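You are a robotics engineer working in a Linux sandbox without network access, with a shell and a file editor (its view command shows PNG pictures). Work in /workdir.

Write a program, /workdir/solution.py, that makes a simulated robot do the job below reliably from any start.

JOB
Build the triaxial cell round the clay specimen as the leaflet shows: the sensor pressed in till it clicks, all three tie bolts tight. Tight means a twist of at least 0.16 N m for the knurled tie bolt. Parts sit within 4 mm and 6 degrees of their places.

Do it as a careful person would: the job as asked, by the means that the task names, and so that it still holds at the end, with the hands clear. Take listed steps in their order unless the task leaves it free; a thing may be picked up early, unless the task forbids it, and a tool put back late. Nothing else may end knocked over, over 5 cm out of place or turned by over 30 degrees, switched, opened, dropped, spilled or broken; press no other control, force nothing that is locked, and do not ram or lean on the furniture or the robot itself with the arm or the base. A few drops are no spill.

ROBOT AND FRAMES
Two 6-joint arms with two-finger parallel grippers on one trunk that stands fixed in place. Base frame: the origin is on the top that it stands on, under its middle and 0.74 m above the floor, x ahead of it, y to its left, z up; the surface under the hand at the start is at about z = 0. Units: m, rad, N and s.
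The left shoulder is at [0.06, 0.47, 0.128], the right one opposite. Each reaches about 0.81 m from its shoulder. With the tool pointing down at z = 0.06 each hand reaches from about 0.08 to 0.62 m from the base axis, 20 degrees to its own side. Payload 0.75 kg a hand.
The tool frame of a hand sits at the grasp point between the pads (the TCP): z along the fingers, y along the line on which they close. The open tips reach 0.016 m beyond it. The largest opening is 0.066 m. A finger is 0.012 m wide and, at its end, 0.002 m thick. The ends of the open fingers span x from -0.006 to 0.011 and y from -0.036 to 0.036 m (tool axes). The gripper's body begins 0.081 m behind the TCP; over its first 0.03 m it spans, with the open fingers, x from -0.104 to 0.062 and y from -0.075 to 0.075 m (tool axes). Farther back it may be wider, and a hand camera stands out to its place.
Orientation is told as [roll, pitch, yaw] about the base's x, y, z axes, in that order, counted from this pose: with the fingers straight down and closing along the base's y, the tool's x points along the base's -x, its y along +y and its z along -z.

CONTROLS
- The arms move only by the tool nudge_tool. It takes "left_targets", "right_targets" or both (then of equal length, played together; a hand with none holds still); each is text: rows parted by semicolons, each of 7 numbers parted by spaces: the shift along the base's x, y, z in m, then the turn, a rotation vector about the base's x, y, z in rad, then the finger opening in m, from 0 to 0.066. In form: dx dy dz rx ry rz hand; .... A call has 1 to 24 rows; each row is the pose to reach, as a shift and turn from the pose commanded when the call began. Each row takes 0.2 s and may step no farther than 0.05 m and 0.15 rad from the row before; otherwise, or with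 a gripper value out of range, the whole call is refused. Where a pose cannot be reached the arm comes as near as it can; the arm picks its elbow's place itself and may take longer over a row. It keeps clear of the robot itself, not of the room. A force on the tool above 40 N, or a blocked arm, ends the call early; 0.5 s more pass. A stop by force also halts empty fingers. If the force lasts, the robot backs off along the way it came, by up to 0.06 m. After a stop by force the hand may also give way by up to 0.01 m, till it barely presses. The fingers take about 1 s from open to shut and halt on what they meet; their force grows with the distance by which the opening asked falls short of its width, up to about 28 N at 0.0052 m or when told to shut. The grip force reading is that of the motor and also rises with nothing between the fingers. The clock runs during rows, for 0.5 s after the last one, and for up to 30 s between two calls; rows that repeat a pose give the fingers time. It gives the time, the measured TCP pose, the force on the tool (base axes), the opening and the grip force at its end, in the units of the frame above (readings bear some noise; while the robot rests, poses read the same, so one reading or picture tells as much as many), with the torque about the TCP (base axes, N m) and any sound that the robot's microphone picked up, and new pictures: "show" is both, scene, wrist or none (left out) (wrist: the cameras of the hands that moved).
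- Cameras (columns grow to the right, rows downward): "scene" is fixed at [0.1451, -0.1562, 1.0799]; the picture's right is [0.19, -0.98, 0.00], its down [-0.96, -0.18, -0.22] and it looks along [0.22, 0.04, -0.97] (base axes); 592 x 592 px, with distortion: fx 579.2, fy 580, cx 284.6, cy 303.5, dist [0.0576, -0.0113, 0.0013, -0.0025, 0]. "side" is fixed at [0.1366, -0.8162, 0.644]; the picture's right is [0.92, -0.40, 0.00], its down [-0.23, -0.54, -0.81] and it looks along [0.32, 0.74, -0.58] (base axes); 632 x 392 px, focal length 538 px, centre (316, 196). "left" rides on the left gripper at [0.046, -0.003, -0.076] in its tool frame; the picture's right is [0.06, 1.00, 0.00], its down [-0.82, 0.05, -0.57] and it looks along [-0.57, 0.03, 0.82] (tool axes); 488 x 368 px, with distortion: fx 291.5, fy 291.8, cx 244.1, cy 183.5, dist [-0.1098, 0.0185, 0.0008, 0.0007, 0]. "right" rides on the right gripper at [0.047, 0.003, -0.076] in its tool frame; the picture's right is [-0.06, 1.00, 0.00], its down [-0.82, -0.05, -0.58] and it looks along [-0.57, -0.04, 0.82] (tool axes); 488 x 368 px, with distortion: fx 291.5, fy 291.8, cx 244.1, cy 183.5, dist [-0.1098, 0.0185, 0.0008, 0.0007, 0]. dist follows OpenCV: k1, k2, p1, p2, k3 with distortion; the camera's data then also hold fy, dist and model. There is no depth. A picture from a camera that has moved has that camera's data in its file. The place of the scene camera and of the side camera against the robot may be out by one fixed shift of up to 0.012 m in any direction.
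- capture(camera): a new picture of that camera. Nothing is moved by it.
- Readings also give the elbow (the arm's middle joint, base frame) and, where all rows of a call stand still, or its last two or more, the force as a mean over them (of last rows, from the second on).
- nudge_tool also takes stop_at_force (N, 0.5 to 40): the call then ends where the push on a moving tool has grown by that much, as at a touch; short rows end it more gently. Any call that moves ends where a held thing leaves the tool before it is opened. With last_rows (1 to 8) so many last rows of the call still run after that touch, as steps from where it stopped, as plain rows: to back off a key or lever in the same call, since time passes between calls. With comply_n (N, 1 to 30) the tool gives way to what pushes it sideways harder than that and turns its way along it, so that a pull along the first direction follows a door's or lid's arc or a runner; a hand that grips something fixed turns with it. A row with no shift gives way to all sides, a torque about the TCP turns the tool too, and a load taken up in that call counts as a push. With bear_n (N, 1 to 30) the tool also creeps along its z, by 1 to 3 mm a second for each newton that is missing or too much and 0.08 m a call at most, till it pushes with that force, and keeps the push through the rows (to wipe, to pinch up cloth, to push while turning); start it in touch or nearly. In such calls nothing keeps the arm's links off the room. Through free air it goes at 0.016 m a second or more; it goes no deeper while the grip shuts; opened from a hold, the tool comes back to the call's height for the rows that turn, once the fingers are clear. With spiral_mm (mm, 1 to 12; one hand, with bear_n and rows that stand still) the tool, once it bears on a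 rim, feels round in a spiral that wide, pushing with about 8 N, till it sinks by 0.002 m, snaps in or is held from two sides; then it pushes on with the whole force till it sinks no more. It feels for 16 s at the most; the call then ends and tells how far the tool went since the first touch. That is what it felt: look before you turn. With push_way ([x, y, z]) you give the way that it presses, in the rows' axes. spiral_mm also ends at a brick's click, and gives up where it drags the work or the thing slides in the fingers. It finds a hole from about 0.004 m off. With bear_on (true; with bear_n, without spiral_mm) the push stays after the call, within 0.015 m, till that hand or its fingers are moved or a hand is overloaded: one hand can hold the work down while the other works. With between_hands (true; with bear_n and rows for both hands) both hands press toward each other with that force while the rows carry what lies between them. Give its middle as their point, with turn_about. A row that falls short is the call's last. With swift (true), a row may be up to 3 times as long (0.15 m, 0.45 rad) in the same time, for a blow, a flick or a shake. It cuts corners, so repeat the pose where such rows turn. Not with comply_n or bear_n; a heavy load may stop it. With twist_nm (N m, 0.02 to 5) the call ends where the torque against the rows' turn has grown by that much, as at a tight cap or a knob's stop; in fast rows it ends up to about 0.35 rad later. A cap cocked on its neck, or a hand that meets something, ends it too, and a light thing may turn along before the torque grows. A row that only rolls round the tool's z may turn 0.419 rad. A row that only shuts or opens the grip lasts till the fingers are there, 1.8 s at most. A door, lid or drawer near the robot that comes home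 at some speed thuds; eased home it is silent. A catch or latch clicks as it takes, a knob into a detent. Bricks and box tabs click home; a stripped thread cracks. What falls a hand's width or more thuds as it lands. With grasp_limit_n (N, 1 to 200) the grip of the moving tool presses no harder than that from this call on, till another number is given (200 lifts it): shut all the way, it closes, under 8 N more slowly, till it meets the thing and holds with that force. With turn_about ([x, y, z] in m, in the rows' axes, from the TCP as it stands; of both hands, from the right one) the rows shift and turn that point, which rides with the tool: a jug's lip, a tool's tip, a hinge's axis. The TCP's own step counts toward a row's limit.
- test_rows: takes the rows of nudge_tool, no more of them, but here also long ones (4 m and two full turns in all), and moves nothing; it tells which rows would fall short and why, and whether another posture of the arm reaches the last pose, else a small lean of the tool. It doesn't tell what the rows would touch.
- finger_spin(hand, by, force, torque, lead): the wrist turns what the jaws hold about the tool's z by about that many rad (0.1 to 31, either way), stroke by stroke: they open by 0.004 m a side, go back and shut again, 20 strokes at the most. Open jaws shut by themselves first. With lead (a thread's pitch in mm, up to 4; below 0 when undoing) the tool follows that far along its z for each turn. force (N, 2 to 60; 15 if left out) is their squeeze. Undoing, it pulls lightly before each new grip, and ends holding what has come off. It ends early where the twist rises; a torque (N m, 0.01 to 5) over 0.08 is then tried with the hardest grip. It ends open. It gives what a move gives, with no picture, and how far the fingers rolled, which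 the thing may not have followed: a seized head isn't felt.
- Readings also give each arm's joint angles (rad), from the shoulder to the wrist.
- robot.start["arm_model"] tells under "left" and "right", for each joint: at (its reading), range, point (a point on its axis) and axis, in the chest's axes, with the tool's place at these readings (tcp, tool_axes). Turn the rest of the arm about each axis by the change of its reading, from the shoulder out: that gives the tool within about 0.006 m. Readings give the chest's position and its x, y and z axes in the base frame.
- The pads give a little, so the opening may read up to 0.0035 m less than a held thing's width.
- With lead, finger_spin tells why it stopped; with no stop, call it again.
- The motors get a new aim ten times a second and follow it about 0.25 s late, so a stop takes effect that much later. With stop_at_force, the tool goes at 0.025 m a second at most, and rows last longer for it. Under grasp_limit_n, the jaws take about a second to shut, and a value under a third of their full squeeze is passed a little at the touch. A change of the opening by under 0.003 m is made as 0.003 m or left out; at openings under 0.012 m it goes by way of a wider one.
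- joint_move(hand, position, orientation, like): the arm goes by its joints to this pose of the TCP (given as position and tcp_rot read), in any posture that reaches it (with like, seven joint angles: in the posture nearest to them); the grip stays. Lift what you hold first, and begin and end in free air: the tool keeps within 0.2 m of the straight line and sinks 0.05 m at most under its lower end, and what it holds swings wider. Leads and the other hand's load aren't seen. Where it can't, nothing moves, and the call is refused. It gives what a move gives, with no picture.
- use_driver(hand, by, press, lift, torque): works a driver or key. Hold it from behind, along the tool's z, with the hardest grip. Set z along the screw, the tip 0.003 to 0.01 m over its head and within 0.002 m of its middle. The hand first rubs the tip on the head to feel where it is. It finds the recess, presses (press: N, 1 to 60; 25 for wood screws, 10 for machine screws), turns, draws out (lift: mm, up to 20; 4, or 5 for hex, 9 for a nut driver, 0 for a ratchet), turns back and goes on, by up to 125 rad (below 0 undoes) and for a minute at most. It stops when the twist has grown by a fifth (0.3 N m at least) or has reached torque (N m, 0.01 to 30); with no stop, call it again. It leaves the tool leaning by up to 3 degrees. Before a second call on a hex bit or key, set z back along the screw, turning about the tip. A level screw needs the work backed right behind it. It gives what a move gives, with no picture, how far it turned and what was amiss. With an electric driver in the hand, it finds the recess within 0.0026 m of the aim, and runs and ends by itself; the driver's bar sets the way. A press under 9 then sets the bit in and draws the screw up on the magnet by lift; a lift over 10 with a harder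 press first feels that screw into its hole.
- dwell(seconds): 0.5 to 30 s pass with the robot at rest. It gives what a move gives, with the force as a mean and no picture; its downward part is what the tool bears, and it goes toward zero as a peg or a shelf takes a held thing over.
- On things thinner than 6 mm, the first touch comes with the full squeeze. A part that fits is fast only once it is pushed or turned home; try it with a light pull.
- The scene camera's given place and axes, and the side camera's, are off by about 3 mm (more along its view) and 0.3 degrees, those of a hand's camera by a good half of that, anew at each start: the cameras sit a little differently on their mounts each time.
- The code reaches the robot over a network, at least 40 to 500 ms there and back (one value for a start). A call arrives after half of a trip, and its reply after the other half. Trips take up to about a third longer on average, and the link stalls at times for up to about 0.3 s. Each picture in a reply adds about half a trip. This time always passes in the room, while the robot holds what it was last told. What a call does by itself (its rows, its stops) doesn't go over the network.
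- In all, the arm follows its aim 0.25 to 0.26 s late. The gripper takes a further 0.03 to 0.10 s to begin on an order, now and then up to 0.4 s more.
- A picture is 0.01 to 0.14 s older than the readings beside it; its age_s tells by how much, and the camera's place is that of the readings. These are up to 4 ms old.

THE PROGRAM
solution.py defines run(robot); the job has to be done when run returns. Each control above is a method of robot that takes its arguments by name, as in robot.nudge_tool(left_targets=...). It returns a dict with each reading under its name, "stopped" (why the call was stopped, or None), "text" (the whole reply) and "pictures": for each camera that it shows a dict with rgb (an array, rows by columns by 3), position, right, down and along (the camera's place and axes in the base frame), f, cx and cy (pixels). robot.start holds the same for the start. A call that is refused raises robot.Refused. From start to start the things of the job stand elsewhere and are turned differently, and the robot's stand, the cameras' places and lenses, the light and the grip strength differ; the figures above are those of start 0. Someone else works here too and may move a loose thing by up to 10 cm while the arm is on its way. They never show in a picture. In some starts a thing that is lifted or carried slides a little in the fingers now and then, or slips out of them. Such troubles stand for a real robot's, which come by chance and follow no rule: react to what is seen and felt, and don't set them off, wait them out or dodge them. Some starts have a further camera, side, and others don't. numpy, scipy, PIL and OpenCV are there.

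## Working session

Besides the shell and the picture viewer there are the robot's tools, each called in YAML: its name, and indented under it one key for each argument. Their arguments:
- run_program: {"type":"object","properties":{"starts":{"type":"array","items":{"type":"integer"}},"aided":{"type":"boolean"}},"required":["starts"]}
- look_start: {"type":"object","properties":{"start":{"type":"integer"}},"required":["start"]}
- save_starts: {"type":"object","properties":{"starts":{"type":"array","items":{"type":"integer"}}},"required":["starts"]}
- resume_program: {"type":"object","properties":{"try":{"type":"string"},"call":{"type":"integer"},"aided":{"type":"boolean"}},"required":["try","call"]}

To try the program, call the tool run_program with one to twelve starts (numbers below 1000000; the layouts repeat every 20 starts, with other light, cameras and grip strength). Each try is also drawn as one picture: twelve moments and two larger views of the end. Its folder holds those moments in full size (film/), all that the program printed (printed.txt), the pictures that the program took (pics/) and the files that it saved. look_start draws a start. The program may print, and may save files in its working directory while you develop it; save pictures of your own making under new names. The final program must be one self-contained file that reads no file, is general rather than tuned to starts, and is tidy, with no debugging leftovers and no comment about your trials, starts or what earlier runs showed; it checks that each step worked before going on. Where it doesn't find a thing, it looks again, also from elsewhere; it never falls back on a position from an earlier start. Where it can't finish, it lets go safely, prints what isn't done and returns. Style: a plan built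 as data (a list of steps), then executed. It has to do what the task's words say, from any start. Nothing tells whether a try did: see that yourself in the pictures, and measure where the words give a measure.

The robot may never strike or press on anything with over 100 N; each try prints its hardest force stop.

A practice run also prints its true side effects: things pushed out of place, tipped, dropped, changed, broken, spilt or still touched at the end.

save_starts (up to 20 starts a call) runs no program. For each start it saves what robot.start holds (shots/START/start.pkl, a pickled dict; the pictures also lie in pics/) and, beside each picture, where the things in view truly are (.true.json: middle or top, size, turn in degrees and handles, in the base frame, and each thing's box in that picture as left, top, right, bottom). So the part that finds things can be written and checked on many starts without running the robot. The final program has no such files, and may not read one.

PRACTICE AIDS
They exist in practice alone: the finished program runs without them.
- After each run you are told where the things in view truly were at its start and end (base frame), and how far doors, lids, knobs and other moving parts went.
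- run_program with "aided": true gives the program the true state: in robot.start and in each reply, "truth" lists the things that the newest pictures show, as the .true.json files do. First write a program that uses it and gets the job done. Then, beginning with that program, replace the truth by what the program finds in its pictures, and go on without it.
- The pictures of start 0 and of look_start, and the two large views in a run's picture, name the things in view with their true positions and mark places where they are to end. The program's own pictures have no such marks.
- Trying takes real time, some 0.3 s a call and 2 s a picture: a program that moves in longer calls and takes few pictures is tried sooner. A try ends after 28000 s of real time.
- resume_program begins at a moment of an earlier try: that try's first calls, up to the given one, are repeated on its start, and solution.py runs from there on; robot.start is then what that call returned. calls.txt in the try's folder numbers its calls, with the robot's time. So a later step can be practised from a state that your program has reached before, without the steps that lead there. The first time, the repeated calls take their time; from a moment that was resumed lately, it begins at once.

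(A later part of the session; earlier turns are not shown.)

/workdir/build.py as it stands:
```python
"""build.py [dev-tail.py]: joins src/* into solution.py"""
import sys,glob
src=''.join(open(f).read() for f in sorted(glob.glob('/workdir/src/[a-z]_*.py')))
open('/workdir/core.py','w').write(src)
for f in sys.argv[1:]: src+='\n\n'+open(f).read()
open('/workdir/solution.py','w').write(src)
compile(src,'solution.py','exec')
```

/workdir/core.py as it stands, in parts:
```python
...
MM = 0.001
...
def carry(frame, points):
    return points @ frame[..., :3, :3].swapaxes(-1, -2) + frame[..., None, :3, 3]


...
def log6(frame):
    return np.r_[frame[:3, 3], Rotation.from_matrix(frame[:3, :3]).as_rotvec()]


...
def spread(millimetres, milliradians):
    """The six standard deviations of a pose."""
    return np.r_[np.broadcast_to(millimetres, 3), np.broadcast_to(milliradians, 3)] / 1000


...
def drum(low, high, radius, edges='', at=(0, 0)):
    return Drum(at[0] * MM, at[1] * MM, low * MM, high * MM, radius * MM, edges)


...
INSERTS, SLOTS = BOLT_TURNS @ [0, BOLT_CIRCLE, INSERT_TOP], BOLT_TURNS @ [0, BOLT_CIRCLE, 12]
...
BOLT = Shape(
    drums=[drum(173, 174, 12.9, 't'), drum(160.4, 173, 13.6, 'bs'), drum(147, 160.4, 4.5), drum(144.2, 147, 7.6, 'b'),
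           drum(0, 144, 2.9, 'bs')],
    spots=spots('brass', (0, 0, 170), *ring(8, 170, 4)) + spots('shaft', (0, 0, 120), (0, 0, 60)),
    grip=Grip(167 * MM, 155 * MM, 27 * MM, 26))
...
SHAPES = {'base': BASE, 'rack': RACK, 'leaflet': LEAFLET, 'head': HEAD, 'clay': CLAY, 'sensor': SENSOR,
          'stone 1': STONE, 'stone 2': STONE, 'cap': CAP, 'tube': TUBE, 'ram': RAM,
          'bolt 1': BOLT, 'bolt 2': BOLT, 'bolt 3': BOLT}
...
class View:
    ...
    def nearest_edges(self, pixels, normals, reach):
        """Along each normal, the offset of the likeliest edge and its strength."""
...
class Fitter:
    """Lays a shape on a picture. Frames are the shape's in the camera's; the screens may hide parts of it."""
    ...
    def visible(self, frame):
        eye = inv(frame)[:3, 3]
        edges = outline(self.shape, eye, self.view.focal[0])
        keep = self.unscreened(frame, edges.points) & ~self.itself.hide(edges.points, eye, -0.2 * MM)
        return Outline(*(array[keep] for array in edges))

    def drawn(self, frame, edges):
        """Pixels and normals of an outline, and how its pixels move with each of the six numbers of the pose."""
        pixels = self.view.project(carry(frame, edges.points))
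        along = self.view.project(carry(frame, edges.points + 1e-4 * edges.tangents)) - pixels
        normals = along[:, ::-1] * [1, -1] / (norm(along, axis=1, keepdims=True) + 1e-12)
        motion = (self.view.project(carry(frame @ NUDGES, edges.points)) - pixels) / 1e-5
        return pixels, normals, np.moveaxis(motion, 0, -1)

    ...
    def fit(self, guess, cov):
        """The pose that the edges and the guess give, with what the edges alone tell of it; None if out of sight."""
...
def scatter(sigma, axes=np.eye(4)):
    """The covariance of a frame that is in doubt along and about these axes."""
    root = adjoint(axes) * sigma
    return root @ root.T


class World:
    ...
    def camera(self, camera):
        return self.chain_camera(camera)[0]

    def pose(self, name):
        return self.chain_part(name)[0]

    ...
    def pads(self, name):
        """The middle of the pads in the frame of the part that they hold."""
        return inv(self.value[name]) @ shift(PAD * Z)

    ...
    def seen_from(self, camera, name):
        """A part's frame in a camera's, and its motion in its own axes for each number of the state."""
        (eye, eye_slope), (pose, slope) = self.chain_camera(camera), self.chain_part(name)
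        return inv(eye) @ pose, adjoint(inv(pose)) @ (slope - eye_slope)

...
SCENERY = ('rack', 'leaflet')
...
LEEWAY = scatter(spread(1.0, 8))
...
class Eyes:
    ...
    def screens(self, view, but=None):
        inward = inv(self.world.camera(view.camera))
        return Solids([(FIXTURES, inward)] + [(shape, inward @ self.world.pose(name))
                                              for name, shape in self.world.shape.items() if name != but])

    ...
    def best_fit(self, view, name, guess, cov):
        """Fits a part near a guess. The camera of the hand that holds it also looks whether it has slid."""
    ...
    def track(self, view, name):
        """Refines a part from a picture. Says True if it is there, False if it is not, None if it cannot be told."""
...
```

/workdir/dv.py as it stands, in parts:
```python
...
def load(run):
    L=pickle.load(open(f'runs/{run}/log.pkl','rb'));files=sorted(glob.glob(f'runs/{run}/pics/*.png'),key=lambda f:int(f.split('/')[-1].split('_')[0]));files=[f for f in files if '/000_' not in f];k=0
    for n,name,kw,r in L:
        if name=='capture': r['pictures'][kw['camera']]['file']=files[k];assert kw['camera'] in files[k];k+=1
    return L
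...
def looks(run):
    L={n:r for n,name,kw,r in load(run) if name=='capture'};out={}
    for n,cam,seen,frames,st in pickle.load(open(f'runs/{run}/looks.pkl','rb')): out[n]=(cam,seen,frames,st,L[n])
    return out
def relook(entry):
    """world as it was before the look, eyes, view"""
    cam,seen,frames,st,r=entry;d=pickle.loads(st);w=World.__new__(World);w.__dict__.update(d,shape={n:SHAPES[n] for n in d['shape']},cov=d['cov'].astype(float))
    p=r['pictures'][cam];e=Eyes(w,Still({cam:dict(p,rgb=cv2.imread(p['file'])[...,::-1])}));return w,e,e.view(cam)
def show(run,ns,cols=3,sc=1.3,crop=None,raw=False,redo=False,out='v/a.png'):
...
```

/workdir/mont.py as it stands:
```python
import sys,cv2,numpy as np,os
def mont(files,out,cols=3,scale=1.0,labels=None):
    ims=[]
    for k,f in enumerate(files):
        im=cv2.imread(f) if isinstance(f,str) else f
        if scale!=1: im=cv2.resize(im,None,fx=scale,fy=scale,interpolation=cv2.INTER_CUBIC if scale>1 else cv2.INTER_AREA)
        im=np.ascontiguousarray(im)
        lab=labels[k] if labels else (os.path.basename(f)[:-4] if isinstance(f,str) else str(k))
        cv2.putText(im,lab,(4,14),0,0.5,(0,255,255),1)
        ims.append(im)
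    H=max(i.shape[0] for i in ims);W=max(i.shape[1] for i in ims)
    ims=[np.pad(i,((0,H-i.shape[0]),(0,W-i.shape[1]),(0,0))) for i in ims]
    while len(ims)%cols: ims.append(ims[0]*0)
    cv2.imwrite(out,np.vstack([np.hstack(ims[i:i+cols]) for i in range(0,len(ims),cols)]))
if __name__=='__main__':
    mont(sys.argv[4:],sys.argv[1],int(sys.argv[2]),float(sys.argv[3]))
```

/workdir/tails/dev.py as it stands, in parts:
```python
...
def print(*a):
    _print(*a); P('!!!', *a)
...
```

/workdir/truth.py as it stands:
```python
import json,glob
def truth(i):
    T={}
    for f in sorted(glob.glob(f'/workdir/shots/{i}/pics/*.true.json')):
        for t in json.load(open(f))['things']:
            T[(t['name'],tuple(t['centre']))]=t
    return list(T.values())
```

View /workdir/v/a.png

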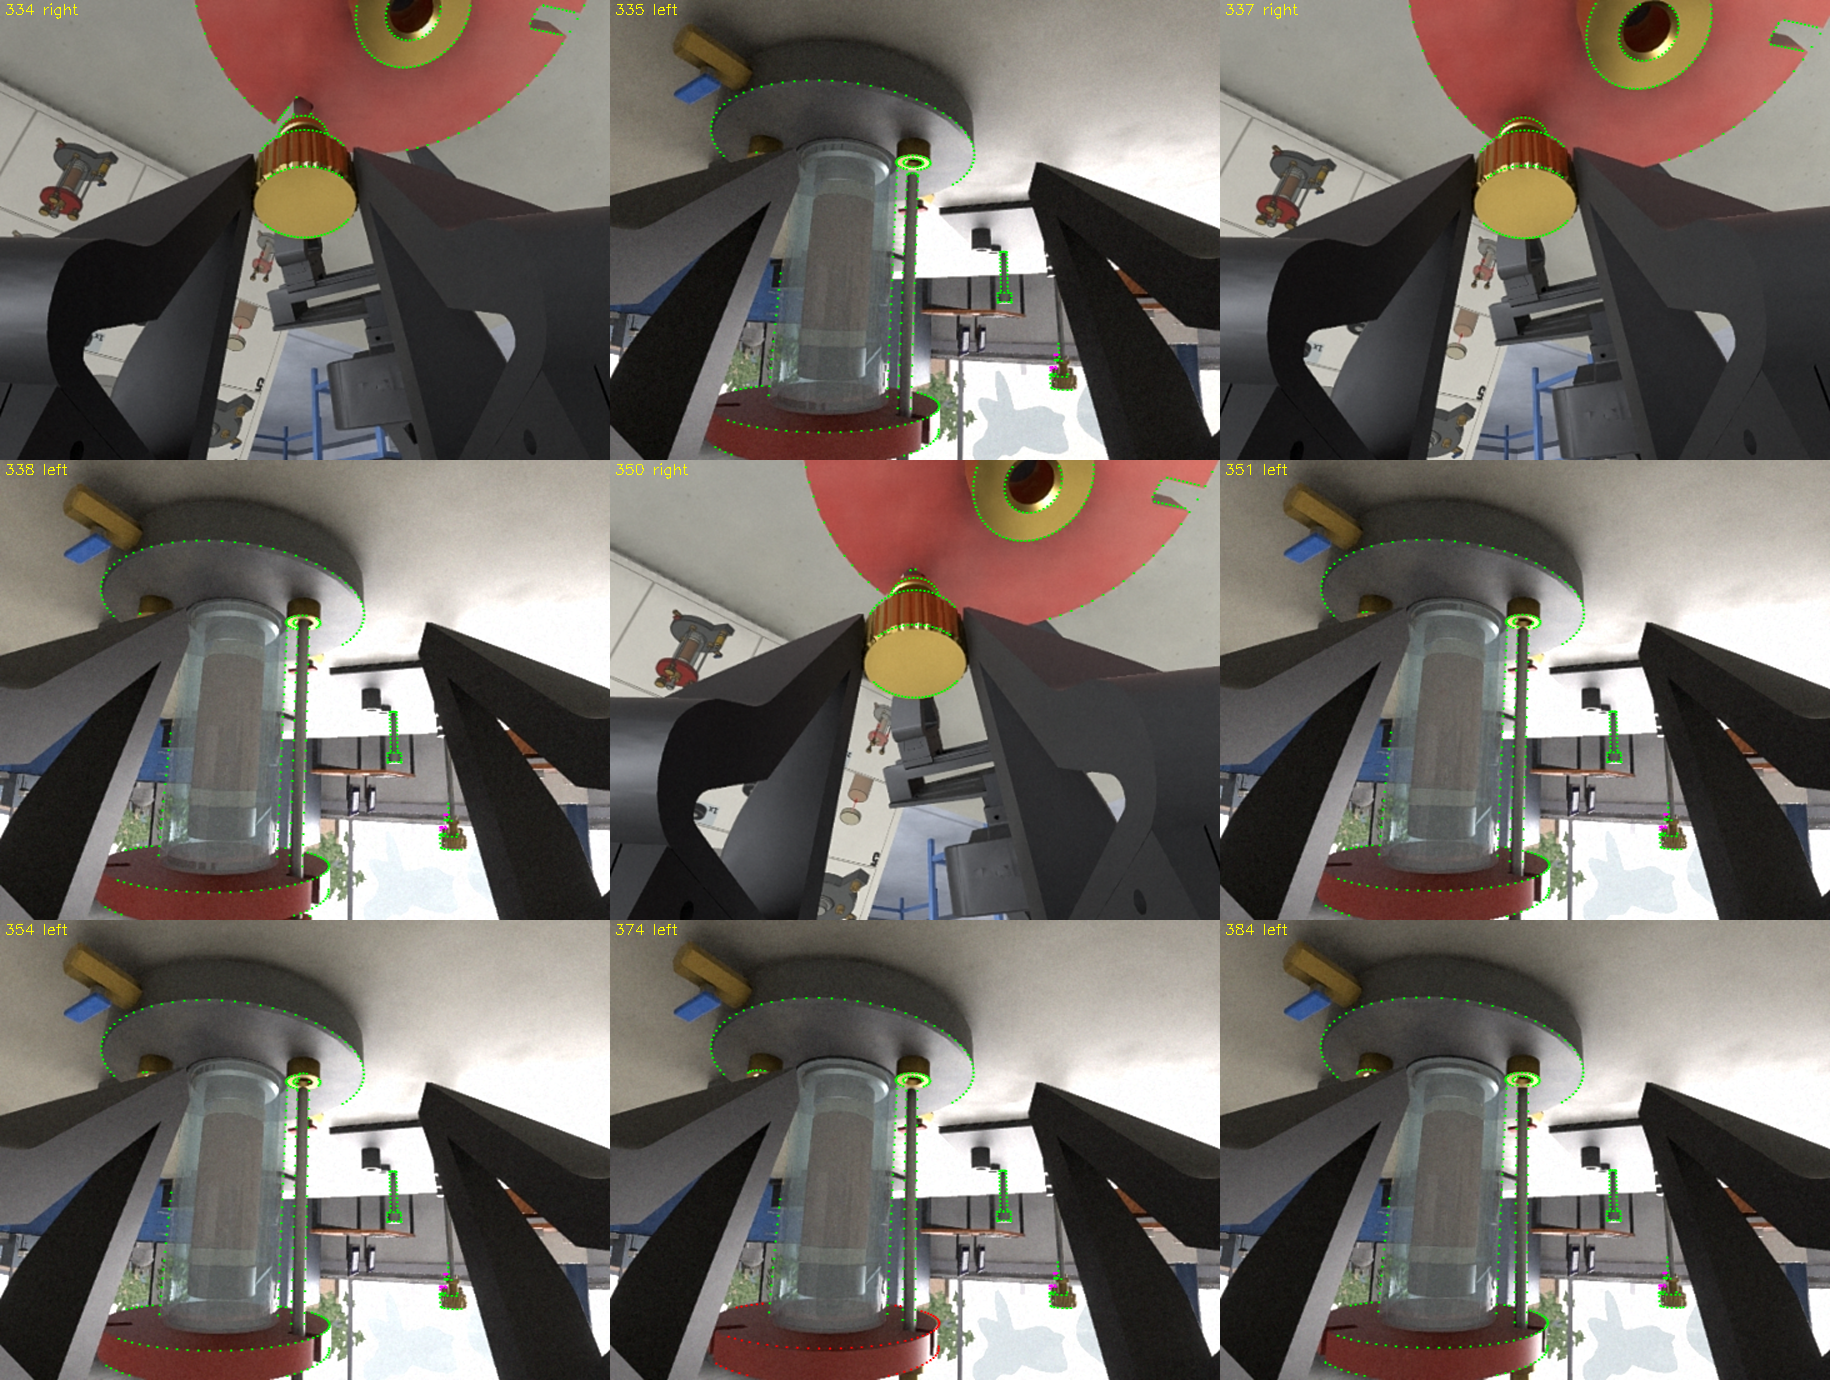

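```bash
cd /workdir; python3 build.py; cat > /tmp/q.py <<'E'
import sys;sys.path.insert(0,'/workdir')
from dv import *
for run,ns,name,k in (('025_start212',[330,331,334,335,337,338,341,344,345],'bolt 1',0),('025_start204',[379,380,382,383,386,388,389],'bolt 2',1)):
    K=looks(run)
    for n in ns:
        w,e,v=relook(K[n]);tip=lambda:(w.pose(name)[:3,3]-carry(w.pose('base'),INSERTS[k]*MM-4*MM*Z)[0])*1000
        a=tip();h0=w.value[name].copy()
        for nm in SHAPES:
            if nm in w.shape and nm not in SCENERY:
                if nm==name:
                    b=tip();g,sl=w.seen_from(v.camera,name);f=e.best_fit(v,name,g,sl@w.cov@sl.T)
                e.track(v,nm)
                if nm==name: c=tip()
        eye=w.camera(v.camera)[:3,3]-w.pose(name)[:3,3]
        print(n,v.camera,a,b,c,'sup %.2f n%d'%(f.support,f.count),'inhand',log6(inv(w.pads(name))@inv(h0)@w.value[name]@w.pads(name))*1000,'eye',eye*1000)
show('025_start212',[314,318,334,337,341,350],3,4,crop=('bolt 1',155,150))
E
python3 /tmp/q.py
```

```text
330 right [ 8.4  0.5 13.3] [ 8.6  0.8 13.4] [ 8.5  0.8 13.4] sup 0.89 n96 inhand [-0.   0.   0.1 -0.2  0.8  0.1] eye [-52.5 -42.3 239.1]
331 left [ 8.5  0.8 13.4] [ 8.5  0.8 13.4] [ 8.6  0.9 13.3] sup 0.94 n52 inhand [-0.1 -0.   0.1  0.1 -0.2 -0. ] eye [ 75.3 153.5  72.8]
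334 right [-0.1  0.6 11.3] [ 0.   0.6 11.5] [-0.1  0.4 11.4] sup 0.88 n96 inhand [ 0.   0.   0.1  0.2  1.  -0.1] eye [-52.2 -42.6 239.2]
335 left [-0.1  0.4 11.4] [-0.   0.4 11.4] [ 0.1  0.5 11.3] sup 0.93 n54 inhand [-0.1 -0.   0.1 -0.  -0.1  0. ] eye [ 83.7 153.9  74.7]
337 right [ 1.2 -0.3  0.5] [ 1.  -0.3  0.8] [3.9 2.7 0.9] sup 0.87 n93 inhand [ -0.1   0.    0.1  -1.5 -23.9   0.3] eye [-56.3 -46.4 238.9]
338 left [3.9 2.7 0.9] [3.9 2.7 0.9] [2.2 3.6 0.9] sup 0.92 n50 inhand [-0.   0.   0.  -9.1  3.5  2.2] eye [ 81.6 151.   85.1]
341 right [0.1 1.6 9.3] [0.1 1.8 9.4] [1.3 3.  9.4] sup 0.83 n96 inhand [-0.1  0.   0.1 -0.6 -9.6  0.2] eye [-54.3 -47.3 239.5]
344 right [ 0.8 -0.4 10.3] [ 0.9  0.3 10.5] [ 1.2  0.7 10.5] sup 0.82 n96 inhand [-0.1  0.   0.  -0.  -2.8  0. ] eye [-52.  -40.8 241.3]
345 left [ 1.2  0.7 10.5] [ 1.3  0.7 10.5] [ 1.   1.3 10.1] sup 0.87 n54 inhand [ 0.   0.   0.2 -2.7 -0.8  0.6] eye [ 82.6 153.5  76.2]
379 right [-0.5  0.   9.1] [-0.3 -0.4  9.3] [-0.3 -0.5  9.2] sup 0.82 n98 inhand [ 0.  -0.   0.1  0.3  0.2 -0.1] eye [ -2.7 -68.  238.9]
380 left [-0.3 -0.5  9.2] [-0.3 -0.4  9.2] [-0.3 -0.4  9. ] sup 0.99 n87 inhand [-0.   0.   0.1 -0.2  0.2  0.1] eye [104.1 193.2  94.7]
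382 right [1.5 0.7 0.9] [1.5 0.5 1. ] [1.7 4.5 0.9] sup 0.80 n95 inhand [ -0.1  -0.    0.2   1.3 -22.9  -0.4] eye [ -4.4 -73.8 238.6]
383 left [1.7 4.5 0.9] [1.7 4.5 0.9] [2.1 3.8 0.7] sup 0.95 n76 inhand [-0.1 -0.   0.2  1.7  4.5 -0.4] eye [101.7 188.9 103.2]
386 right [ 2.3  4.9 12.9] [ 2.2  4.7 13.2] [ 1.7  7.5 13.2] sup 0.78 n96 inhand [ -0.1   0.    0.2  -2.5 -15.8   0.6] eye [ -4.5 -76.8 238.6]
388 right [ 0.6  0.7 11.9] [ 0.6  1.4 12. ] [ 0.1  1.7 12. ] sup 0.79 n95 inhand [-0.1 -0.   0.1 -2.8 -1.4  0.7] eye [ -3.1 -68.1 241.4]
389 left [ 0.1  1.7 12. ] [ 0.2  1.7 12. ] [ 2.7  1.8 11.6] sup 0.89 n82 inhand [-0.4 -0.1  0.3 11.9  2.3 -3.1] eye [100.9 190.9  92.4]
```

View /workdir/v/a.png

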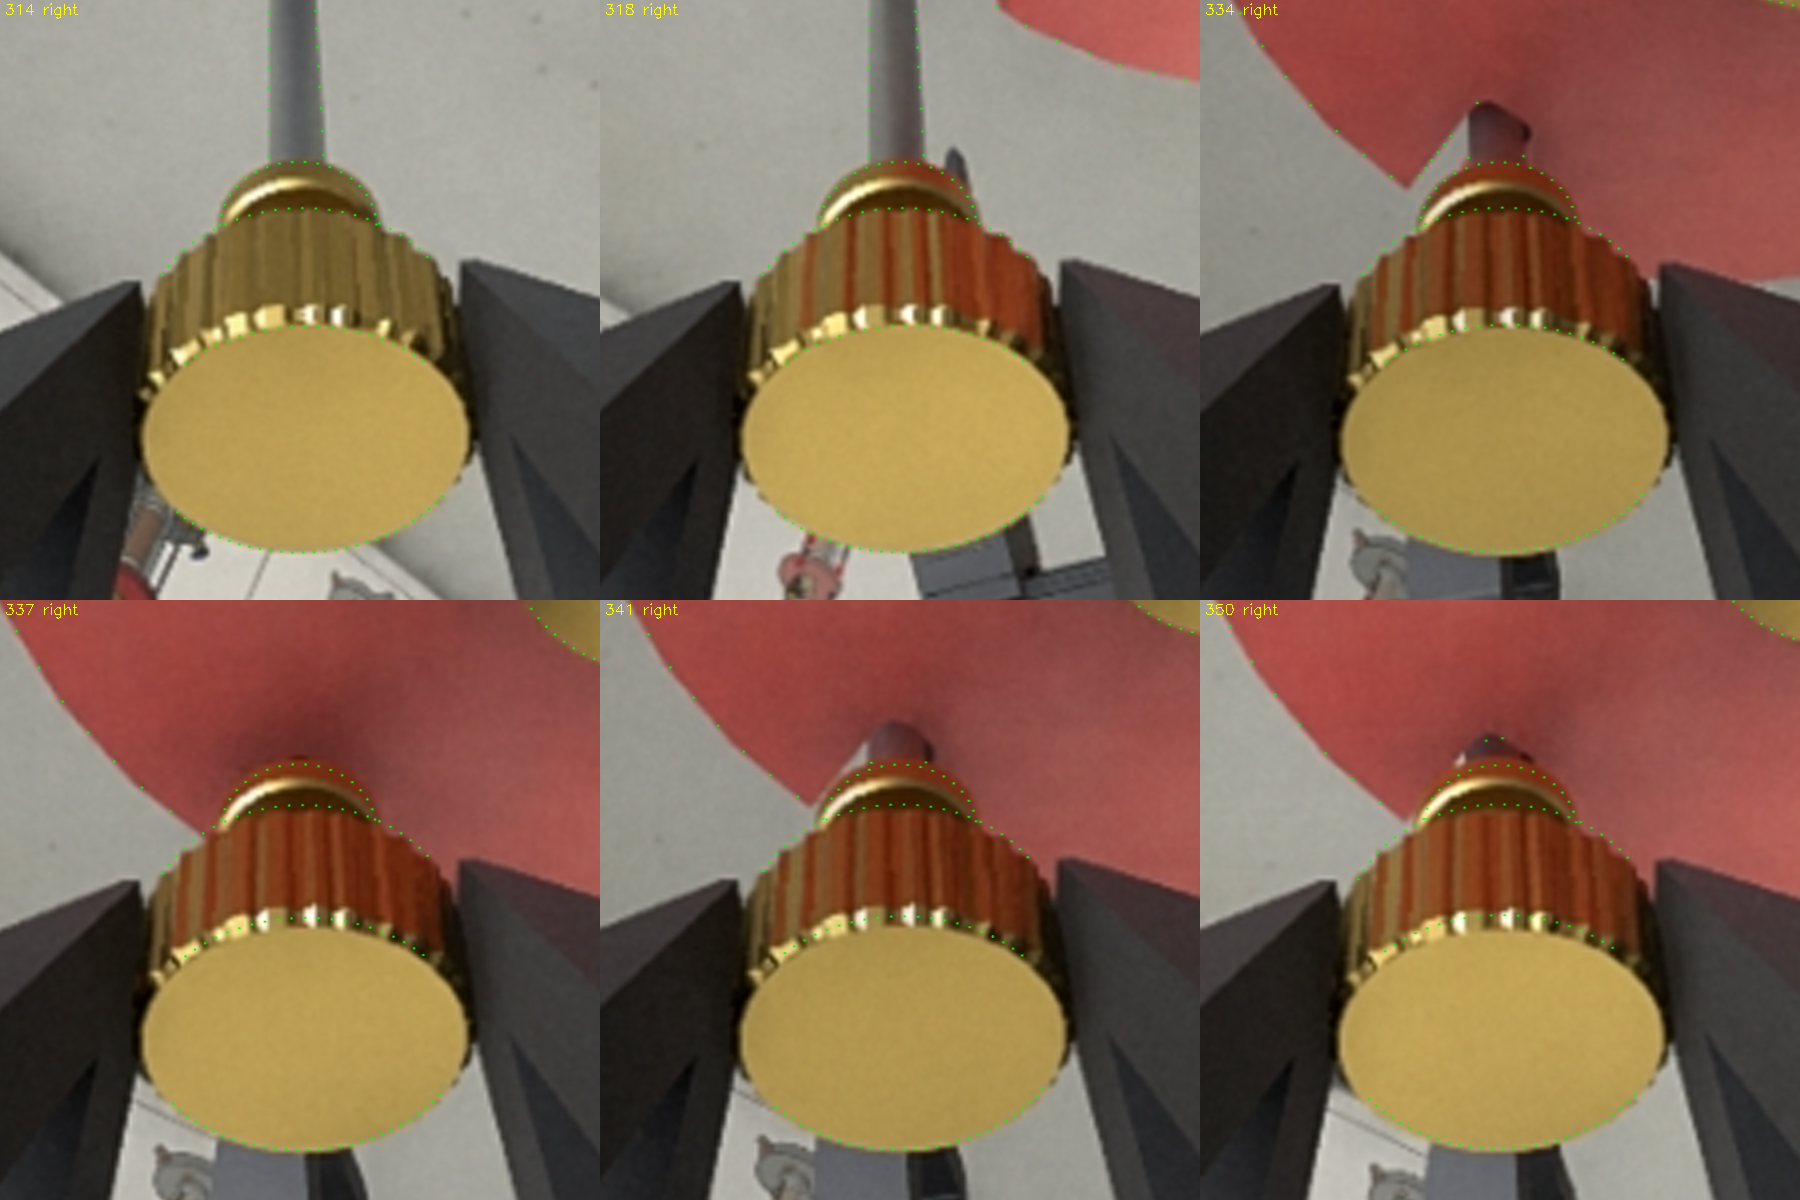

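```bash
cd /workdir; cat > t12.py <<'E'
from dv import *
import sys
# per grasp of a bolt: own-camera views with the shaft in sight, and those with it hidden
G=[]
for s in (204,206,207,208,209,211,212,213,216,217,218):
    run='025_start%d'%s;K=looks(run);by={}
    for n,ent in K.items():
        d=pickle.loads(ent[3])
        for b in ('bolt 1','bolt 2','bolt 3'):
            if d['holder'].get(b)==ent[0]: by.setdefault(b,[]).append(n)
    for b in list(by)[:2]:
        ns=by[b][:8];g=[]
        for n in [ns[0],ns[1]]+ns[4:7]:
            w,e,v=relook(K[n]);v.edge_maps;v.__dict__.pop('colours',None);g.append((run,n,v,e.screens(v,b),K[ns[1]][2][b],w.pads(b)))
        G.append(g)
def shape(p):
    r0,z1,r1,z2,z3,r3,rs=p
    return BOLT._replace(drums=[drum(z1,174,r0,'t'),drum(z2,z1,r1,'tbs'),drum(147,z2,4.5),drum(z3,147,r3,'b'),drum(0,144,rs,'bs')])
def score(sh):
    out=[]
    for g in G:
      for run,n,v,sc,fr,pads in g[:2]:
        F=Fitter(v,sh,sc);F.colour=lambda f:1;f=F.fit(fr,scatter(spread(.7,5),pads))
        ed=F.visible(f.frame);px,nm,_=F.drawn(f.frame,ed);o,st=v.nearest_edges(px,nm,2)
        out.append(np.mean((st>3.5)*np.exp(-(o/0.9)**2)))
    return np.mean(out)
def bias(sh):
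    B=[]
    for g in G:
        fits=[]
        for k,(run,n,v,sc,fr,pads) in enumerate(g):
            F=Fitter(v,sh,sc);F.colour=lambda f:1;fits.append(F.fit(fr,scatter(spread([2,.3,2],[5,40,5]),pads)+LEEWAY).frame)
        B.append([log6(inv(pads)@inv(fits[0])@f@pads)[4]*1000 for f in fits[1:]])
    B=np.array(B);print(B.T.round());print('rms',np.sqrt((B**2).mean(0)))
print(len(G),'old',score(BOLT),flush=True);bias(BOLT)
p=np.array([12.9,172.8,13.6,160.4,144.2,7.6,2.9]);best=score(shape(p));print(best,flush=True)
for st in (0.3,0.15):
    for i in range(len(p)):
        for d in (st,-st):
            while True:
                q=p.copy();q[i]+=d*(0.5 if i==6 else 1);s=score(shape(q))
                if s>best+1e-3: p,best=q,s
                else: break
    print(np.round(p,2).tolist(),best,flush=True)
bias(shape(p))
E
timeout 570 python3 t12.py
```

```text
21 old 0.7544828859040481
[[  3.   4.  -5.   0.   3.   1.  -4.   2.   0.   3.  10.  -2.  -1.   1.   5.   3.   7.   1.  -1.  -2. -18.]
 [-18.  11.  -5.   1.   7.   4.  -6.   3.   5.   6.  11.   2.   1.  -0.   9.   5.  12.  -3.   3.  -2. -13.]
 [-18.   9.  -4.   1.   6.   3.  -4.  -5.   6.   8.  13.   1.   3.   0.   7.   7.  11.  -3.   5.  -2. -14.]
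 [-66. -28.  -3.   2.  26.  -3.   5. -10.  12.   7.  17. -19. -28.   9.   4.  28.  23. -22.  12.  -2. -21.]]
rms [ 5.4  7.7  7.8 21.9]
0.7492027854195357
[12.9, 172.8, 13.3, 160.7, 144.2, 7.6, 2.9] 0.7754648738443167
[12.9, 172.65, 13.45, 160.7, 144.05, 7.75, 2.98] 0.8009165843464598
[[-0. -1. -5.  1. -0.  1.  0.  1.  1.  0.  4. -3.  1. -0.  2.  2.  1. -3. -2. -1. -5.]
 [ 4.  1. -3.  1.  3.  2. -0.  4.  3.  1.  5. -0.  1.  1.  3.  3.  3. -3. -2. -1. -2.]
 [ 3.  1. -4.  1.  1.  2.  0.  2.  3.  1.  6. -1.  3.  2.  3.  3.  4. -0. -1. -1. -3.]
 [13. 15. -1.  0. 24. -8.  9. 11. 13.  1.  8. 15.  9.  9.  3. 23. 16.  7.  8. -1. -4.]]
rms [ 2.2  2.6  2.6 11.6]
```

```bash
cd /workdir; ls runs/025_start213 | head -30; for s in 206 211 212 213; do echo == $s; grep END runs/025_start$s/dev.txt | sed 's/array//g' | cut -c1-420; done; ./dk 025_start213 "STEP 1 " "STEP 3" | head -c 3000
```

```text
calls.txt
dev.txt
film
film.png
log.pkl
looks.pkl
pics
printed.txt
solution.py
state_1008.pkl
state_142.pkl
state_175.pkl
state_207.pkl
state_259.pkl
state_305.pkl
state_343.pkl
state_381.pkl
state_427.pkl
state_469.pkl
state_49.pkl
state_514.pkl
state_700.pkl
state_868.pkl
state_970.pkl
== 206
END {'bolt 1': ([ 0.9, 45.7, 25.3]), 'bolt 2': ([-39.8, -23.5,  24.9]), 'bolt 3': ([ 40. , -23.8,  25.2]), 'head': ([ -0.2,  -0.7, 150.7]), 'clay': ([-0.4,  0.2, 50.1]), 'stone 1': ([ 1.6,  1.5, 42. ]), 'stone 2': ([  0.4,  -1.9, 119.9]), 'cap': ([ -0.1,  -0.2, 127.6]), 'tube': ([ 0.4, -0. , 24.9]), 'ram': ([ -0.2,  -0.2, 144.4]), 'sensor': ([  -0. , -110.5,   54.4])}
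== 211
END {'bolt 1': ([-0.4, 46.1, 25.1]), 'bolt 2': ([-40.4, -23.5,  24.9]), 'bolt 3': ([ 39.7, -23. ,  24.8]), 'head': ([  0.3,   0.2, 150.2]), 'clay': ([ 1.9,  1. , 50.2]), 'sensor': ([  -0.3, -110.4,   54.1]), 'stone 1': ([-0.9,  1.1, 41.8]), 'stone 2': ([ -0. ,  -0.4, 119.9]), 'cap': ([ -0.2,   0.4, 127.7]), 'tube': ([ 0.8,  0.1, 24.2]), 'ram': ([  0.1,   1. , 143.9])}
== 212
END {'head': ([  1.3,   0.4, 150.6]), 'clay': ([ 0.4,  0.2, 49.8]), 'sensor': ([   0.1, -110.2,   54.3]), 'stone 1': ([ 0.6,  0.6, 41.6]), 'stone 2': ([ -0.4,  -0.2, 119.8]), 'cap': ([  1.4,  -0.7, 127.6]), 'tube': ([ 0.9, -0.5, 24.6])}
== 213
END {'bolt 1': ([ 0.4, 46. , 25. ]), 'bolt 2': ([-40.4, -23.5,  25.3]), 'bolt 3': ([ 39.7, -23.2,  25.6]), 'head': ([  0. ,   0.3, 150.5]), 'clay': ([-1.3,  2. , 50.2]), 'stone 1': ([-1.3,  1.3, 41.8]), 'stone 2': ([ -0.7,   1.2, 119.9]), 'cap': ([  0.8,  -0.6, 128. ]), 'tube': ([ 0.1, -0.4, 24.9]), 'ram': ([ -0. ,   0.7, 144.4]), 'sensor': ([  -0.7, -110.9,   54.1])}

STEP 1 stack stone 1 call 142 cpu 159 mem 292| 143 S: be hd cy sr s1 s2 cp te rm b1 b2 b3|
TAKE stone 1 right cost 1.0 o57 [-1.7 7.5]| 145 R: be hd cy sr s1 s2 cp| 147 R: be hd cy s1 s2| 150 R: be cy s1 s2| 151 grip r 0 -> 33.3 25.6| 153 R: hd cy s1 s2 cp| o[-213.3 -121.9 8.6]~2.2| in hand vs plan [-0.1 -0.4 -0.1 -39.2 4.5 -0.]| 158 R: be s1 te| 159 L: be cy sr s1 te rm| o[1.6 1.1 31.4]~0.4| 161 R: be s1 te| 162 L: be cy sr s1 te rm| o[-0.6 -0.5 18.5]~0.2| 166 R: be s1 te| 167 L: be cy sr s1 te rm| o[0. 0.6 6.7]~0.1| LOWER| 169 R: be s1 te| 170 L: be cy sr te rm| o[0.4 1.1 0.9]~0.2| 171 grip r 49 -> 49.3 0.0| 173 R: be s1 te| 174 L: be cy sr s1 te rm b1 b2| o[1.5 1.2 -0.1]~0.5|
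STEP 2 stack clay call 175 cpu 166 mem 292| 176 S: be hd cy sr s2 cp te rm b1 b2 b3|
TAKE clay right cost 0.1 o57 [9. 7.5]| 178 R: be hd cy s2 cp| 180 R: hd cy s2 cp| 183 R: hd cy s2 cp| 187 grip r 0 -> 34.7 6.3| 189 R: be hd cy cp| o[-194.7 -40.8 -2.8]~1.2| in hand vs plan [-0.1 -0.8 -1.9 -14.8 2.1 2.3]| 192 R: be cy BAD stone 1| 193 L: be cy sr s1 te rm| o[-0.3 0.5 30.5]~0.0| 195 R: be cy BAD stone 1| 196 L: be cy sr s1 te rm| o[1.1 0.7 17.7]~0.2| 198 R: be cy| 199 L: be cy sr te rm| o[0.7 -0.1 8.]~0.1| LOWER| 201 R: be cy| 202 L: be cy sr te rm| o[1. -0.1 -0.1]~0.5| 203 grip r 49 -> 48.8 0.0| 205 R: be cy te| 206 L: be cy sr te rm b1 b2| o[0.6 -0.4 0.3]~0.8|
STEP 3 stack stone 2 call 207 cpu 173 mem 292|
```

```bash
cd /workdir; cat > t13.py <<'E'
from dv import *
import sys
for s in sys.argv[1:]:
    print('==',s)
    rows={}
    for f in sorted(glob.glob(f'runs/{s}/state_*.pkl'),key=lambda f:int(f.split('_')[-1][:-4])):
        k,w,*_=pickle.load(open(f,'rb'))
        if k>8 and k<14: continue
        for n in('stone 1','clay','stone 2','cap'):
            if w['holder'].get(n)=='base': rows.setdefault(n,[]).append('%d:(%.1f %.1f)'%(k,*(w['value']['base'][:3,:3]@w['value'][n][:3,3])[:2]*1000))
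    for n,r in rows.items(): print(n.ljust(8),*r)
E
python3 t13.py 025_start{206,211,212,213,204}; ./dk 025_start213 "STEP 3 " "STEP 6" | head -c 4500
```

```text
== 025_start206
stone 1  2:(1.4 1.6) 3:(1.5 1.6) 4:(1.5 1.6) 5:(1.5 1.6) 6:(1.5 1.6) 7:(1.5 1.6) 8:(1.5 1.6) 14:(1.5 1.6)
clay     3:(-0.9 0.7) 4:(-0.6 0.4) 5:(-0.5 0.2) 6:(-0.4 0.2) 7:(-0.4 0.2) 8:(-0.4 0.2) 14:(-0.4 0.2)
stone 2  4:(0.5 -1.6) 5:(0.5 -1.8) 6:(0.5 -1.8) 7:(0.5 -1.8) 8:(0.5 -1.8) 14:(0.6 -1.7)
cap      5:(-0.1 -0.3) 6:(-0.1 -0.2) 7:(-0.1 -0.2) 8:(-0.1 -0.2) 14:(-0.1 -0.1)
== 025_start211
stone 1  2:(0.6 0.5) 3:(1.0 1.0) 4:(1.1 1.0) 5:(1.1 1.0) 6:(1.1 1.0) 7:(1.1 1.0) 8:(1.1 1.0) 14:(1.1 1.0)
clay     3:(0.5 -1.4) 4:(1.0 -1.3) 5:(1.2 -1.7) 6:(1.3 -1.8) 7:(1.3 -1.8) 8:(1.3 -1.8) 14:(1.3 -1.8)
stone 2  4:(-0.4 -0.0) 5:(-0.2 0.0) 6:(-0.1 0.0) 7:(-0.1 0.0) 8:(-0.1 -0.0) 14:(-0.1 -0.0)
cap      5:(0.7 0.3) 6:(0.7 0.3) 7:(0.6 0.3) 8:(0.7 0.3) 14:(0.7 0.2)
== 025_start212
stone 1  2:(0.6 -0.7) 3:(0.6 -0.6) 4:(0.6 -0.6) 5:(0.6 -0.6) 6:(0.6 -0.6) 7:(0.6 -0.6) 8:(0.6 -0.5)
clay     3:(-0.1 -0.6) 4:(0.2 -0.3) 5:(0.2 -0.3) 6:(0.2 -0.3) 7:(0.2 -0.3) 8:(0.2 -0.3)
stone 2  4:(-0.2 0.4) 5:(-0.2 0.4) 6:(-0.2 0.4) 7:(-0.2 0.4) 8:(-0.2 0.5)
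cap      5:(-1.0 -1.8) 6:(-0.6 -1.3) 7:(-0.6 -1.3) 8:(-0.7 -1.3)
== 025_start213
stone 1  2:(1.5 1.2) 3:(1.4 1.2) 4:(1.4 1.2) 5:(1.5 1.2) 6:(1.5 1.2) 7:(1.5 1.2) 8:(1.5 1.2) 14:(1.4 1.2)
clay     3:(0.7 -0.4) 4:(1.3 0.9) 5:(2.0 1.1) 6:(2.2 1.2) 7:(2.2 1.2) 8:(2.2 1.2) 14:(2.1 1.2)
stone 2  4:(1.3 0.3) 5:(1.4 0.6) 6:(1.4 0.6) 7:(1.4 0.6) 8:(1.4 0.6) 14:(1.4 0.7)
cap      5:(-0.7 -0.7) 6:(-0.4 -0.8) 7:(-0.4 -0.8) 8:(-0.4 -0.8) 14:(-0.5 -0.7)
== 025_start204
stone 1  2:(0.7 0.9) 3:(1.0 1.0) 4:(1.0 1.0) 5:(1.0 1.0) 6:(1.0 1.0) 7:(1.0 1.0) 8:(1.0 1.0) 14:(1.0 1.1)
clay     3:(-0.2 -0.4) 4:(-0.3 -0.2) 5:(-0.3 -0.2) 6:(-0.3 -0.2) 7:(-0.3 -0.2) 8:(-0.3 -0.2) 14:(-0.4 -0.1)
stone 2  4:(-0.1 0.4) 5:(-0.0 0.4) 6:(-0.0 0.5) 7:(-0.0 0.5) 8:(-0.0 0.5) 14:(-0.1 0.5)
cap      5:(-0.8 -0.7) 6:(-0.8 -0.7) 7:(-0.8 -0.7) 8:(-0.8 -0.7) 14:(-0.9 -0.7)

STEP 3 stack stone 2 call 207 cpu 173 mem 292| 208 S: be hd sr s2 cp te rm b1 b2 b3|
TAKE stone 2 right cost 1.4 o57 [56.3 7.5]| 211 R: hd s2| 213 R: hd s2| 216 R: hd s2| 219 grip r 0 -> 33.099999999999994 25.6| 221 R: hd s2| o[-204.1 59.9 -71.2]~2.4| in hand vs plan [-0.5 0.3 0.8 -31.8 -20.3 1.5]| 225 R: be cy s2 rm BAD tube| 226 L: be cy sr te rm b1| o[-0.1 0.7 30.8]~0.3| 228 R: be cy s2 te rm| 229 L: be cy sr te rm b1| o[-0.5 -0.6 15.9]~0.1| 231 R: be cy s2 te rm| 232 L: be cy sr te rm b1| o[0.1 -1. 7.7]~0.2| LOWER| 234 R: be cy s2 te rm| 235 L: be cy sr te rm b1| o[0.6 2. 1.]~0.3| 237 R: be cy s2 te rm| o[1.5 2.5 8.]~0.3| 240 R: be cy s2 te rm| 241 L: be cy sr te rm b1| o[-0.3 -0.1 8.]~0.1| 243 R: be cy s2 te rm| 244 L: be cy sr te rm b1| o[1. 1.7 0.9]~0.5| 246 R: be cy s2 te rm| o[1.9 1.8 8.]~0.4| 250 R: be cy s2 te rm| 251 L: be cy sr te rm b1| o[0.9 -0.7 7.7]~0.2| 253 R: be cy s2 te rm| 254 L: be sr te rm b1 BAD clay| o[0.7 0.1 0.8]~0.3|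 255 grip r 49 -> 49.099999999999994 0.0| 257 R: be cy s2 te rm| 258 L: be sr s2 te rm b1 BAD clay| o[1.3 0.3 -0.5]~0.5|
STEP 4 stack cap call 259 cpu 184 mem 292| 260 S: be hd sr cp te rm b1 b2 b3|
TAKE cap left cost 1.6 o57 [40.2 15.]| 262 L: cp te| 264 L: cp te| 266 L: cp te| 267 grip l 0 -> 33.099999999999994 25.1| 269 L: cp| o[-133.8 285.8 -76.8]~1.3| in hand vs plan [0.7 0.2 0.2 17.5 22.5 -2.5]| 273 L: be s2 cp te rm BAD clay| 274 R: be hd cy sr s2 cp te| o[-2.1 -2.5 32.4]~0.4| 276 L: be cp te rm BAD clay| 277 R: be hd cy sr s2 cp te| o[0.3 0.7 14.5]~0.3| 281 L: be s2 cp te rm BAD clay| 282 R: be hd cy sr s2 cp te| o[-2.1 0.1 7.1]~0.5| 284 L: be s2 cp te rm BAD clay| 285 R: be hd cy sr s2 cp te| o[-0.6 0.3 8.2]~0.3| LOWER| 287 L: be cp te rm BAD clay| 288 R: be hd cy sr te| o[0.7 -1.3 -0.1]~0.2| 290 L: be cp te rm BAD clay stone 2| o[1.1 -1.8 10.9]~0.4| 293 L: be cp te rm BAD clay stone 2| 294 R: be hd cy sr s2 cp te| o[-1. 0. 10.8]~0.2| 296 L: be cp te rm BAD clay stone 2| 297 R: be hd cy sr s2 cp te| o[-0. -0. 6.3]~0.3| 299 L: be cp te rm BAD clay| 300 R: be hd cy sr te| o[0.1 -0.6 0.2]~0.2| 301 grip l 49 -> 49.099999999999994 0.1| 303 L: be cy cp te rm b1| 304 R: be hd cy sr cp te| o[-0.7 -0.6 -0.2]~1.1|
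STEP 5 fit tube call 305 cpu 193 mem 292| 306 S: be hd sr cp te b1 b2 b3|
TAKE tube right cost 1.2 o66 [-0.2 29.9]| 310 R: te| 312 R: te| 314 R: te| 315 grip r 0 -> 59.2 25.5| 317 R: te| o[145.9 45.7 21.8]~0.4| in hand vs plan [0.1 -0.8 -1.8 -1.6 -5.1 1.8]| 321 R: te| 322 L: be cy sr cp te rm b1 b2| o[0.7 0.8 142.4]~0.6| 324 R: te| 325 L: be cy sr cp te rm b1 b2| o[2.3 2.1 132.1]~0.3| 327 R: te| 328 L: be cy sr cp te rm b1 b2| o[0.6 -0.3 133.4]~0.2| 331 R: te| 332 L: be cy sr rm BAD tube| o[-0.6 -0.8 60.7]~0.1| 334 R: te| 335 L: be sr te rm| o[-1. -0.2 13.7]~0.2| LOWER| 337 R: be te| 338 L: be sr te rm| o[-0.3 0.1 0.6]~0.1| 339 grip r 66 -> 66.0 0.0| 341 R: be te| 342 L: be sr te rm b1 b2| o[-0.6 -0.3 0.7]~0.1|
STEP 6 fit head call 343 cpu 199 mem 292|
```

```bash
cd /workdir; cat > t14.py <<'E'
import re,glob,sys,numpy as np
np.set_printoptions(precision=1,suppress=True,linewidth=200)
R={}
for f in sorted(sum([glob.glob(f'runs/{p}_*/dev.txt') for p in sys.argv[1:]],[])):
    for blk in re.split(r'(?=STEP )',open(f).read()):
        m=re.match(r'STEP (\d+)',blk)
        if not m or 'LOWER' not in blk: continue
        k=int(m[1]);pre,post=blk.rsplit('LOWER',1) if k==0 else blk.split('LOWER',1)
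        num=lambda s:np.array(s.split(),float)
        o0=re.findall(r'offset [a-z 0-9]*\[([^]]*)\]',pre)[-1];first=post.split('look')[0];mv=re.findall(r'miss \[([^]]*)\]',first)[-1];o1=re.findall(r'offset [a-z 0-9]*\[([^]]*)\]',post)
        n=len(re.findall('offset',post.split('grip')[0]));fin=re.findall(r'offset [a-z 0-9]*\[([^]]*)\]',post)[-1]
        R.setdefault(k,[]).append(np.r_[num(o0),num(mv),num(o1[0]),num(fin),n])
for k,r in sorted(R.items()):
    r=np.array(r);lat=lambda i:np.hypot(r[:,i],r[:,i+1]);q=lambda x:np.percentile(x,[10,50,90,100])
    print(k,len(r),'hover',q(lat(0)),'movemiss',q(lat(3)),'z',q(r[:,5]),'land',q(lat(6)),'z',q(r[:,8]),'final',q(lat(9)),'retry %.2f'%(r[:,12]>1).mean())
r=np.vstack([R[k] for k in (1,2,3,4)])
for lo,hi in((-9,.7),(.7,1.5),(1.5,2.2),(2.2,9)):
    s=r[(r[:,5]>=lo)&(r[:,5]<hi)];print(lo,hi,len(s),np.sqrt((s[:,3:5]**2).sum(1).mean()).round(2),s[:,3:5].mean(0),'land',np.sqrt((s[:,6:8]**2).sum(1).mean()).round(2),'z',s[:,8].mean().round(1))
E
python3 t14.py 023 025
```

```text
0 22 hover [0.4 0.6 0.9 1.2] movemiss [0.3 0.8 2.1 2.8] z [ 2.8  3.1 10.9 11.4] land [0.3 0.7 2.1 3. ] z [ 1.5  1.6  9.4 10.7] final [0.4 0.7 1.2 1.3] retry 1.00
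1 22 hover [0.3 0.7 1.1 1.2] movemiss [0.3 1.  2.  3.1] z [1.4 1.9 2.7 3.7] land [0.5 1.  1.9 3. ] z [-0.1  0.3  1.1  2.2] final [0.3 0.9 1.7 2.1] retry 0.45
2 22 hover [0.4 0.8 1.1 1.2] movemiss [0.4 1.1 1.8 2.3] z [0.6 1.3 1.8 9.2] land [0.4 0.7 1.5 3. ] z [-0.4 -0.1  0.2  7.7] final [0.3 0.9 1.5 1.5] retry 0.18
3 22 hover [0.4 0.8 1.1 1.2] movemiss [0.8 1.2 2.  3. ] z [1.4 1.7 2.1 2.5] land [0.8 1.5 2.1 3.3] z [-0.2  0.1  0.6  1. ] final [0.5 1.  1.4 1.7] retry 0.55
4 22 hover [0.4 0.6 1.  1.3] movemiss [0.3 0.9 1.2 1.8] z [0.3 1.8 2.4 2.9] land [0.5 1.  1.8 1.9] z [-1.   0.1  1.   1.4] final [0.5 0.9 1.9 2.4] retry 0.27
5 22 hover [  0.4   0.8   1.3 207.6] movemiss [0.4 1.  1.4 1.8] z [1.8 2.2 2.6 7.7] land [  0.3   1.    1.6 206.7] z [0.4 0.6 1.1 1.5] final [0.3 0.6 1.5 2.7] retry 0.14
6 22 hover [0.3 0.7 1.2 1.3] movemiss [0.1 0.7 1.4 1.7] z [1.9 2.2 2.6 3.4] land [0.2 0.8 1.4 1.8] z [0.4 0.6 1.1 1.9] final [0.2 0.6 1.1 1.4] retry 0.14
7 22 hover [0.3 0.6 1.  1.3] movemiss [0.2 0.6 1.8 2.5] z [2.2 2.4 2.9 3.3] land [0.4 0.9 2.7 4.2] z [0.5 0.8 1.1 1.9] final [0.  0.1 0.1 0.4] retry 0.23
8 21 hover [0.4 0.6 1.1 1.2] movemiss [0.3 0.9 1.9 2.2] z [2.2 2.5 5.  5.3] land [0.2 1.3 3.5 6.4] z [0.6 1.  4.  4.3] final [  0.    0.1   0.3 259.4] retry 0.38
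9 19 hover [0.4 0.7 1.2 1.3] movemiss [0.3 0.9 1.5 2. ] z [2.4 2.7 3.1 5.6] land [0.2 0.8 1.7 2.9] z [0.6 1.  1.5 4.3] final [0.  0.1 0.4 0.9] retry 0.16
13 10 hover [0.3 0.5 0.8 1.3] movemiss [0.2 0.4 0.8 0.8] z [1.2 2.  2.3 2.8] land [0.2 0.3 0.5 0.5] z [-0.4  0.3  0.5  0.5] final [0.3 0.5 0.8 0.9] retry 0.00
-9 0.7 7 0.85 [-0.1 -0.4] land 0.78 z -0.7
0.7 1.5 25 1.33 [ 0.4 -0. ] land 1.35 z -0.2
1.5 2.2 39 1.13 [0.3 0.1] land 1.23 z 0.1
2.2 9 16 1.34 [ 0.4 -0.2] land 1.51 z 0.9
```

```bash
cd /workdir; ./dk 025_start213 "STEP 0 " "STEP 1" | head -c 1500; echo; cat runs/025_start215/dev.txt | cut -c1-100 | tail -50 | grep look; python3 -c "
from dv import *
L=load('025_start215');F=[(n,kw['camera'],r['pictures'][kw['camera']]['file']) for n,name,kw,r in L if name=='capture']
print(len(F));mont([cv2.imread(F[0][2])],'v/a.png',1,1.6,['scene'])"
```

```text
STEP 0 press in sensor call 49 cpu 32 mem 250| 50 S: be hd cy s1 s2 cp te rm b1 b2 b3|
TAKE sensor right cost 0.5 o45 [10.1 15.9]| 52 R: be sr te| 54 R: be sr te| 56 r 4@202 [-2.2 -3.1 11.3] tz 0.02 out of reach|!!! press in sensor: the hand was stopped on its way to the sensor| 57 grip r 37 -> 37.1 0.0|!!! find again sensor 58| 59 S: be hd cy s1 s2 cp te rm b1 b2 b3| 61 R: cy s1 rm b1 b2 b3| 64 R: be cy sr s1 rm| FOUND sensor [175.8 -299.9 11.7]~91| 65 S: be hd cy sr s1 s2 cp te rm b1 b2 b3|
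TAKE sensor right cost 1.3 o45 [9.1 -29.2]| 67 R: sr| 69 R: sr| 71 R: sr| 72 grip r 0 -> 21.8 25.7| 74 R: sr| o[-21. -248.7 36.6]~90.5| in hand vs plan [1. -0.1 0.2 -4.5 -3.2 0.9]| 79 R: sr cp| 80 L: hd cy sr s2 BAD base| o[-25.5 122.1 51.4]~90.5| 82 R: sr cp| 83 L: hd cy sr s2 BAD base| o[-27.7 122. 37.5]~90.9| 87 R: sr cp| 88 L: hd cy sr s2 BAD base| o[-26.6 123.3 31.6]~91.0| LOWER| 92 R: sr| 93 L: hd cy sr s2| o[-26.3 123. -10.9]~90.9| 94 grip r 37 -> 36.9 0.1| 96 R: be sr s2| 97 L: hd cy sr s2 BAD base| o[-25.5 123.9 -12.5]~90.6|
TAKE sensor left cost 2.0 o45 [29.7 30.6]| 102 L: be sr s2 te rm| 104 L: be sr s2 te rm b1| 106 L: be sr te rm b1| 107 grip l 0 -> 21.8 26.1| 109 L: be cy sr s2 rm| o[-26.5 123.4 36.6]~90.2| in hand vs plan [0.8 -0.4 0.5 1.2 -4.3 -3.6]| 114 L: be cy sr s1| 115 R: be hd cy sr s2| o[-1.5 0.1 39.]~0.4| 117 L: be cy sr s1| 118 R: be hd cy sr s2| o[-1.4 0.9 24.4]~0.2| 120 L: be cy sr s1| 121 R: be hd cy sr s2| o[-0.3 0.6 16.2]~0.2| LOWER| 123 L: be cy sr s1| 124
  34 look right ok: be s1  
  36 look right ok: be hd s1 b2  
  38 look right ok: sr b2 b3  
  40 look right ok: sr  
  43 look right ok: be sr s1  
  45 look right ok: be s1  
  47 look left ok: hd cy cp  
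  50 look right ok: sr te b1 b2 b3  
  52 look right ok: b2 b3  
  55 look right ok: be s1  
  57 look right ok: be sr s1 te b2 b3  
  60 look right ok: sr te b1 b2  
  63 look right ok: be sr  
  65 look right ok: be hd cy s1 te  
  67 look left ok: be cy s1  
  69 look left ok: be hd cy  
  71 look left ok: hd cy te rm  
  74 look left ok:  
  76 look left ok: hd cy cp  
  78 look left ok: hd cp  
31
```

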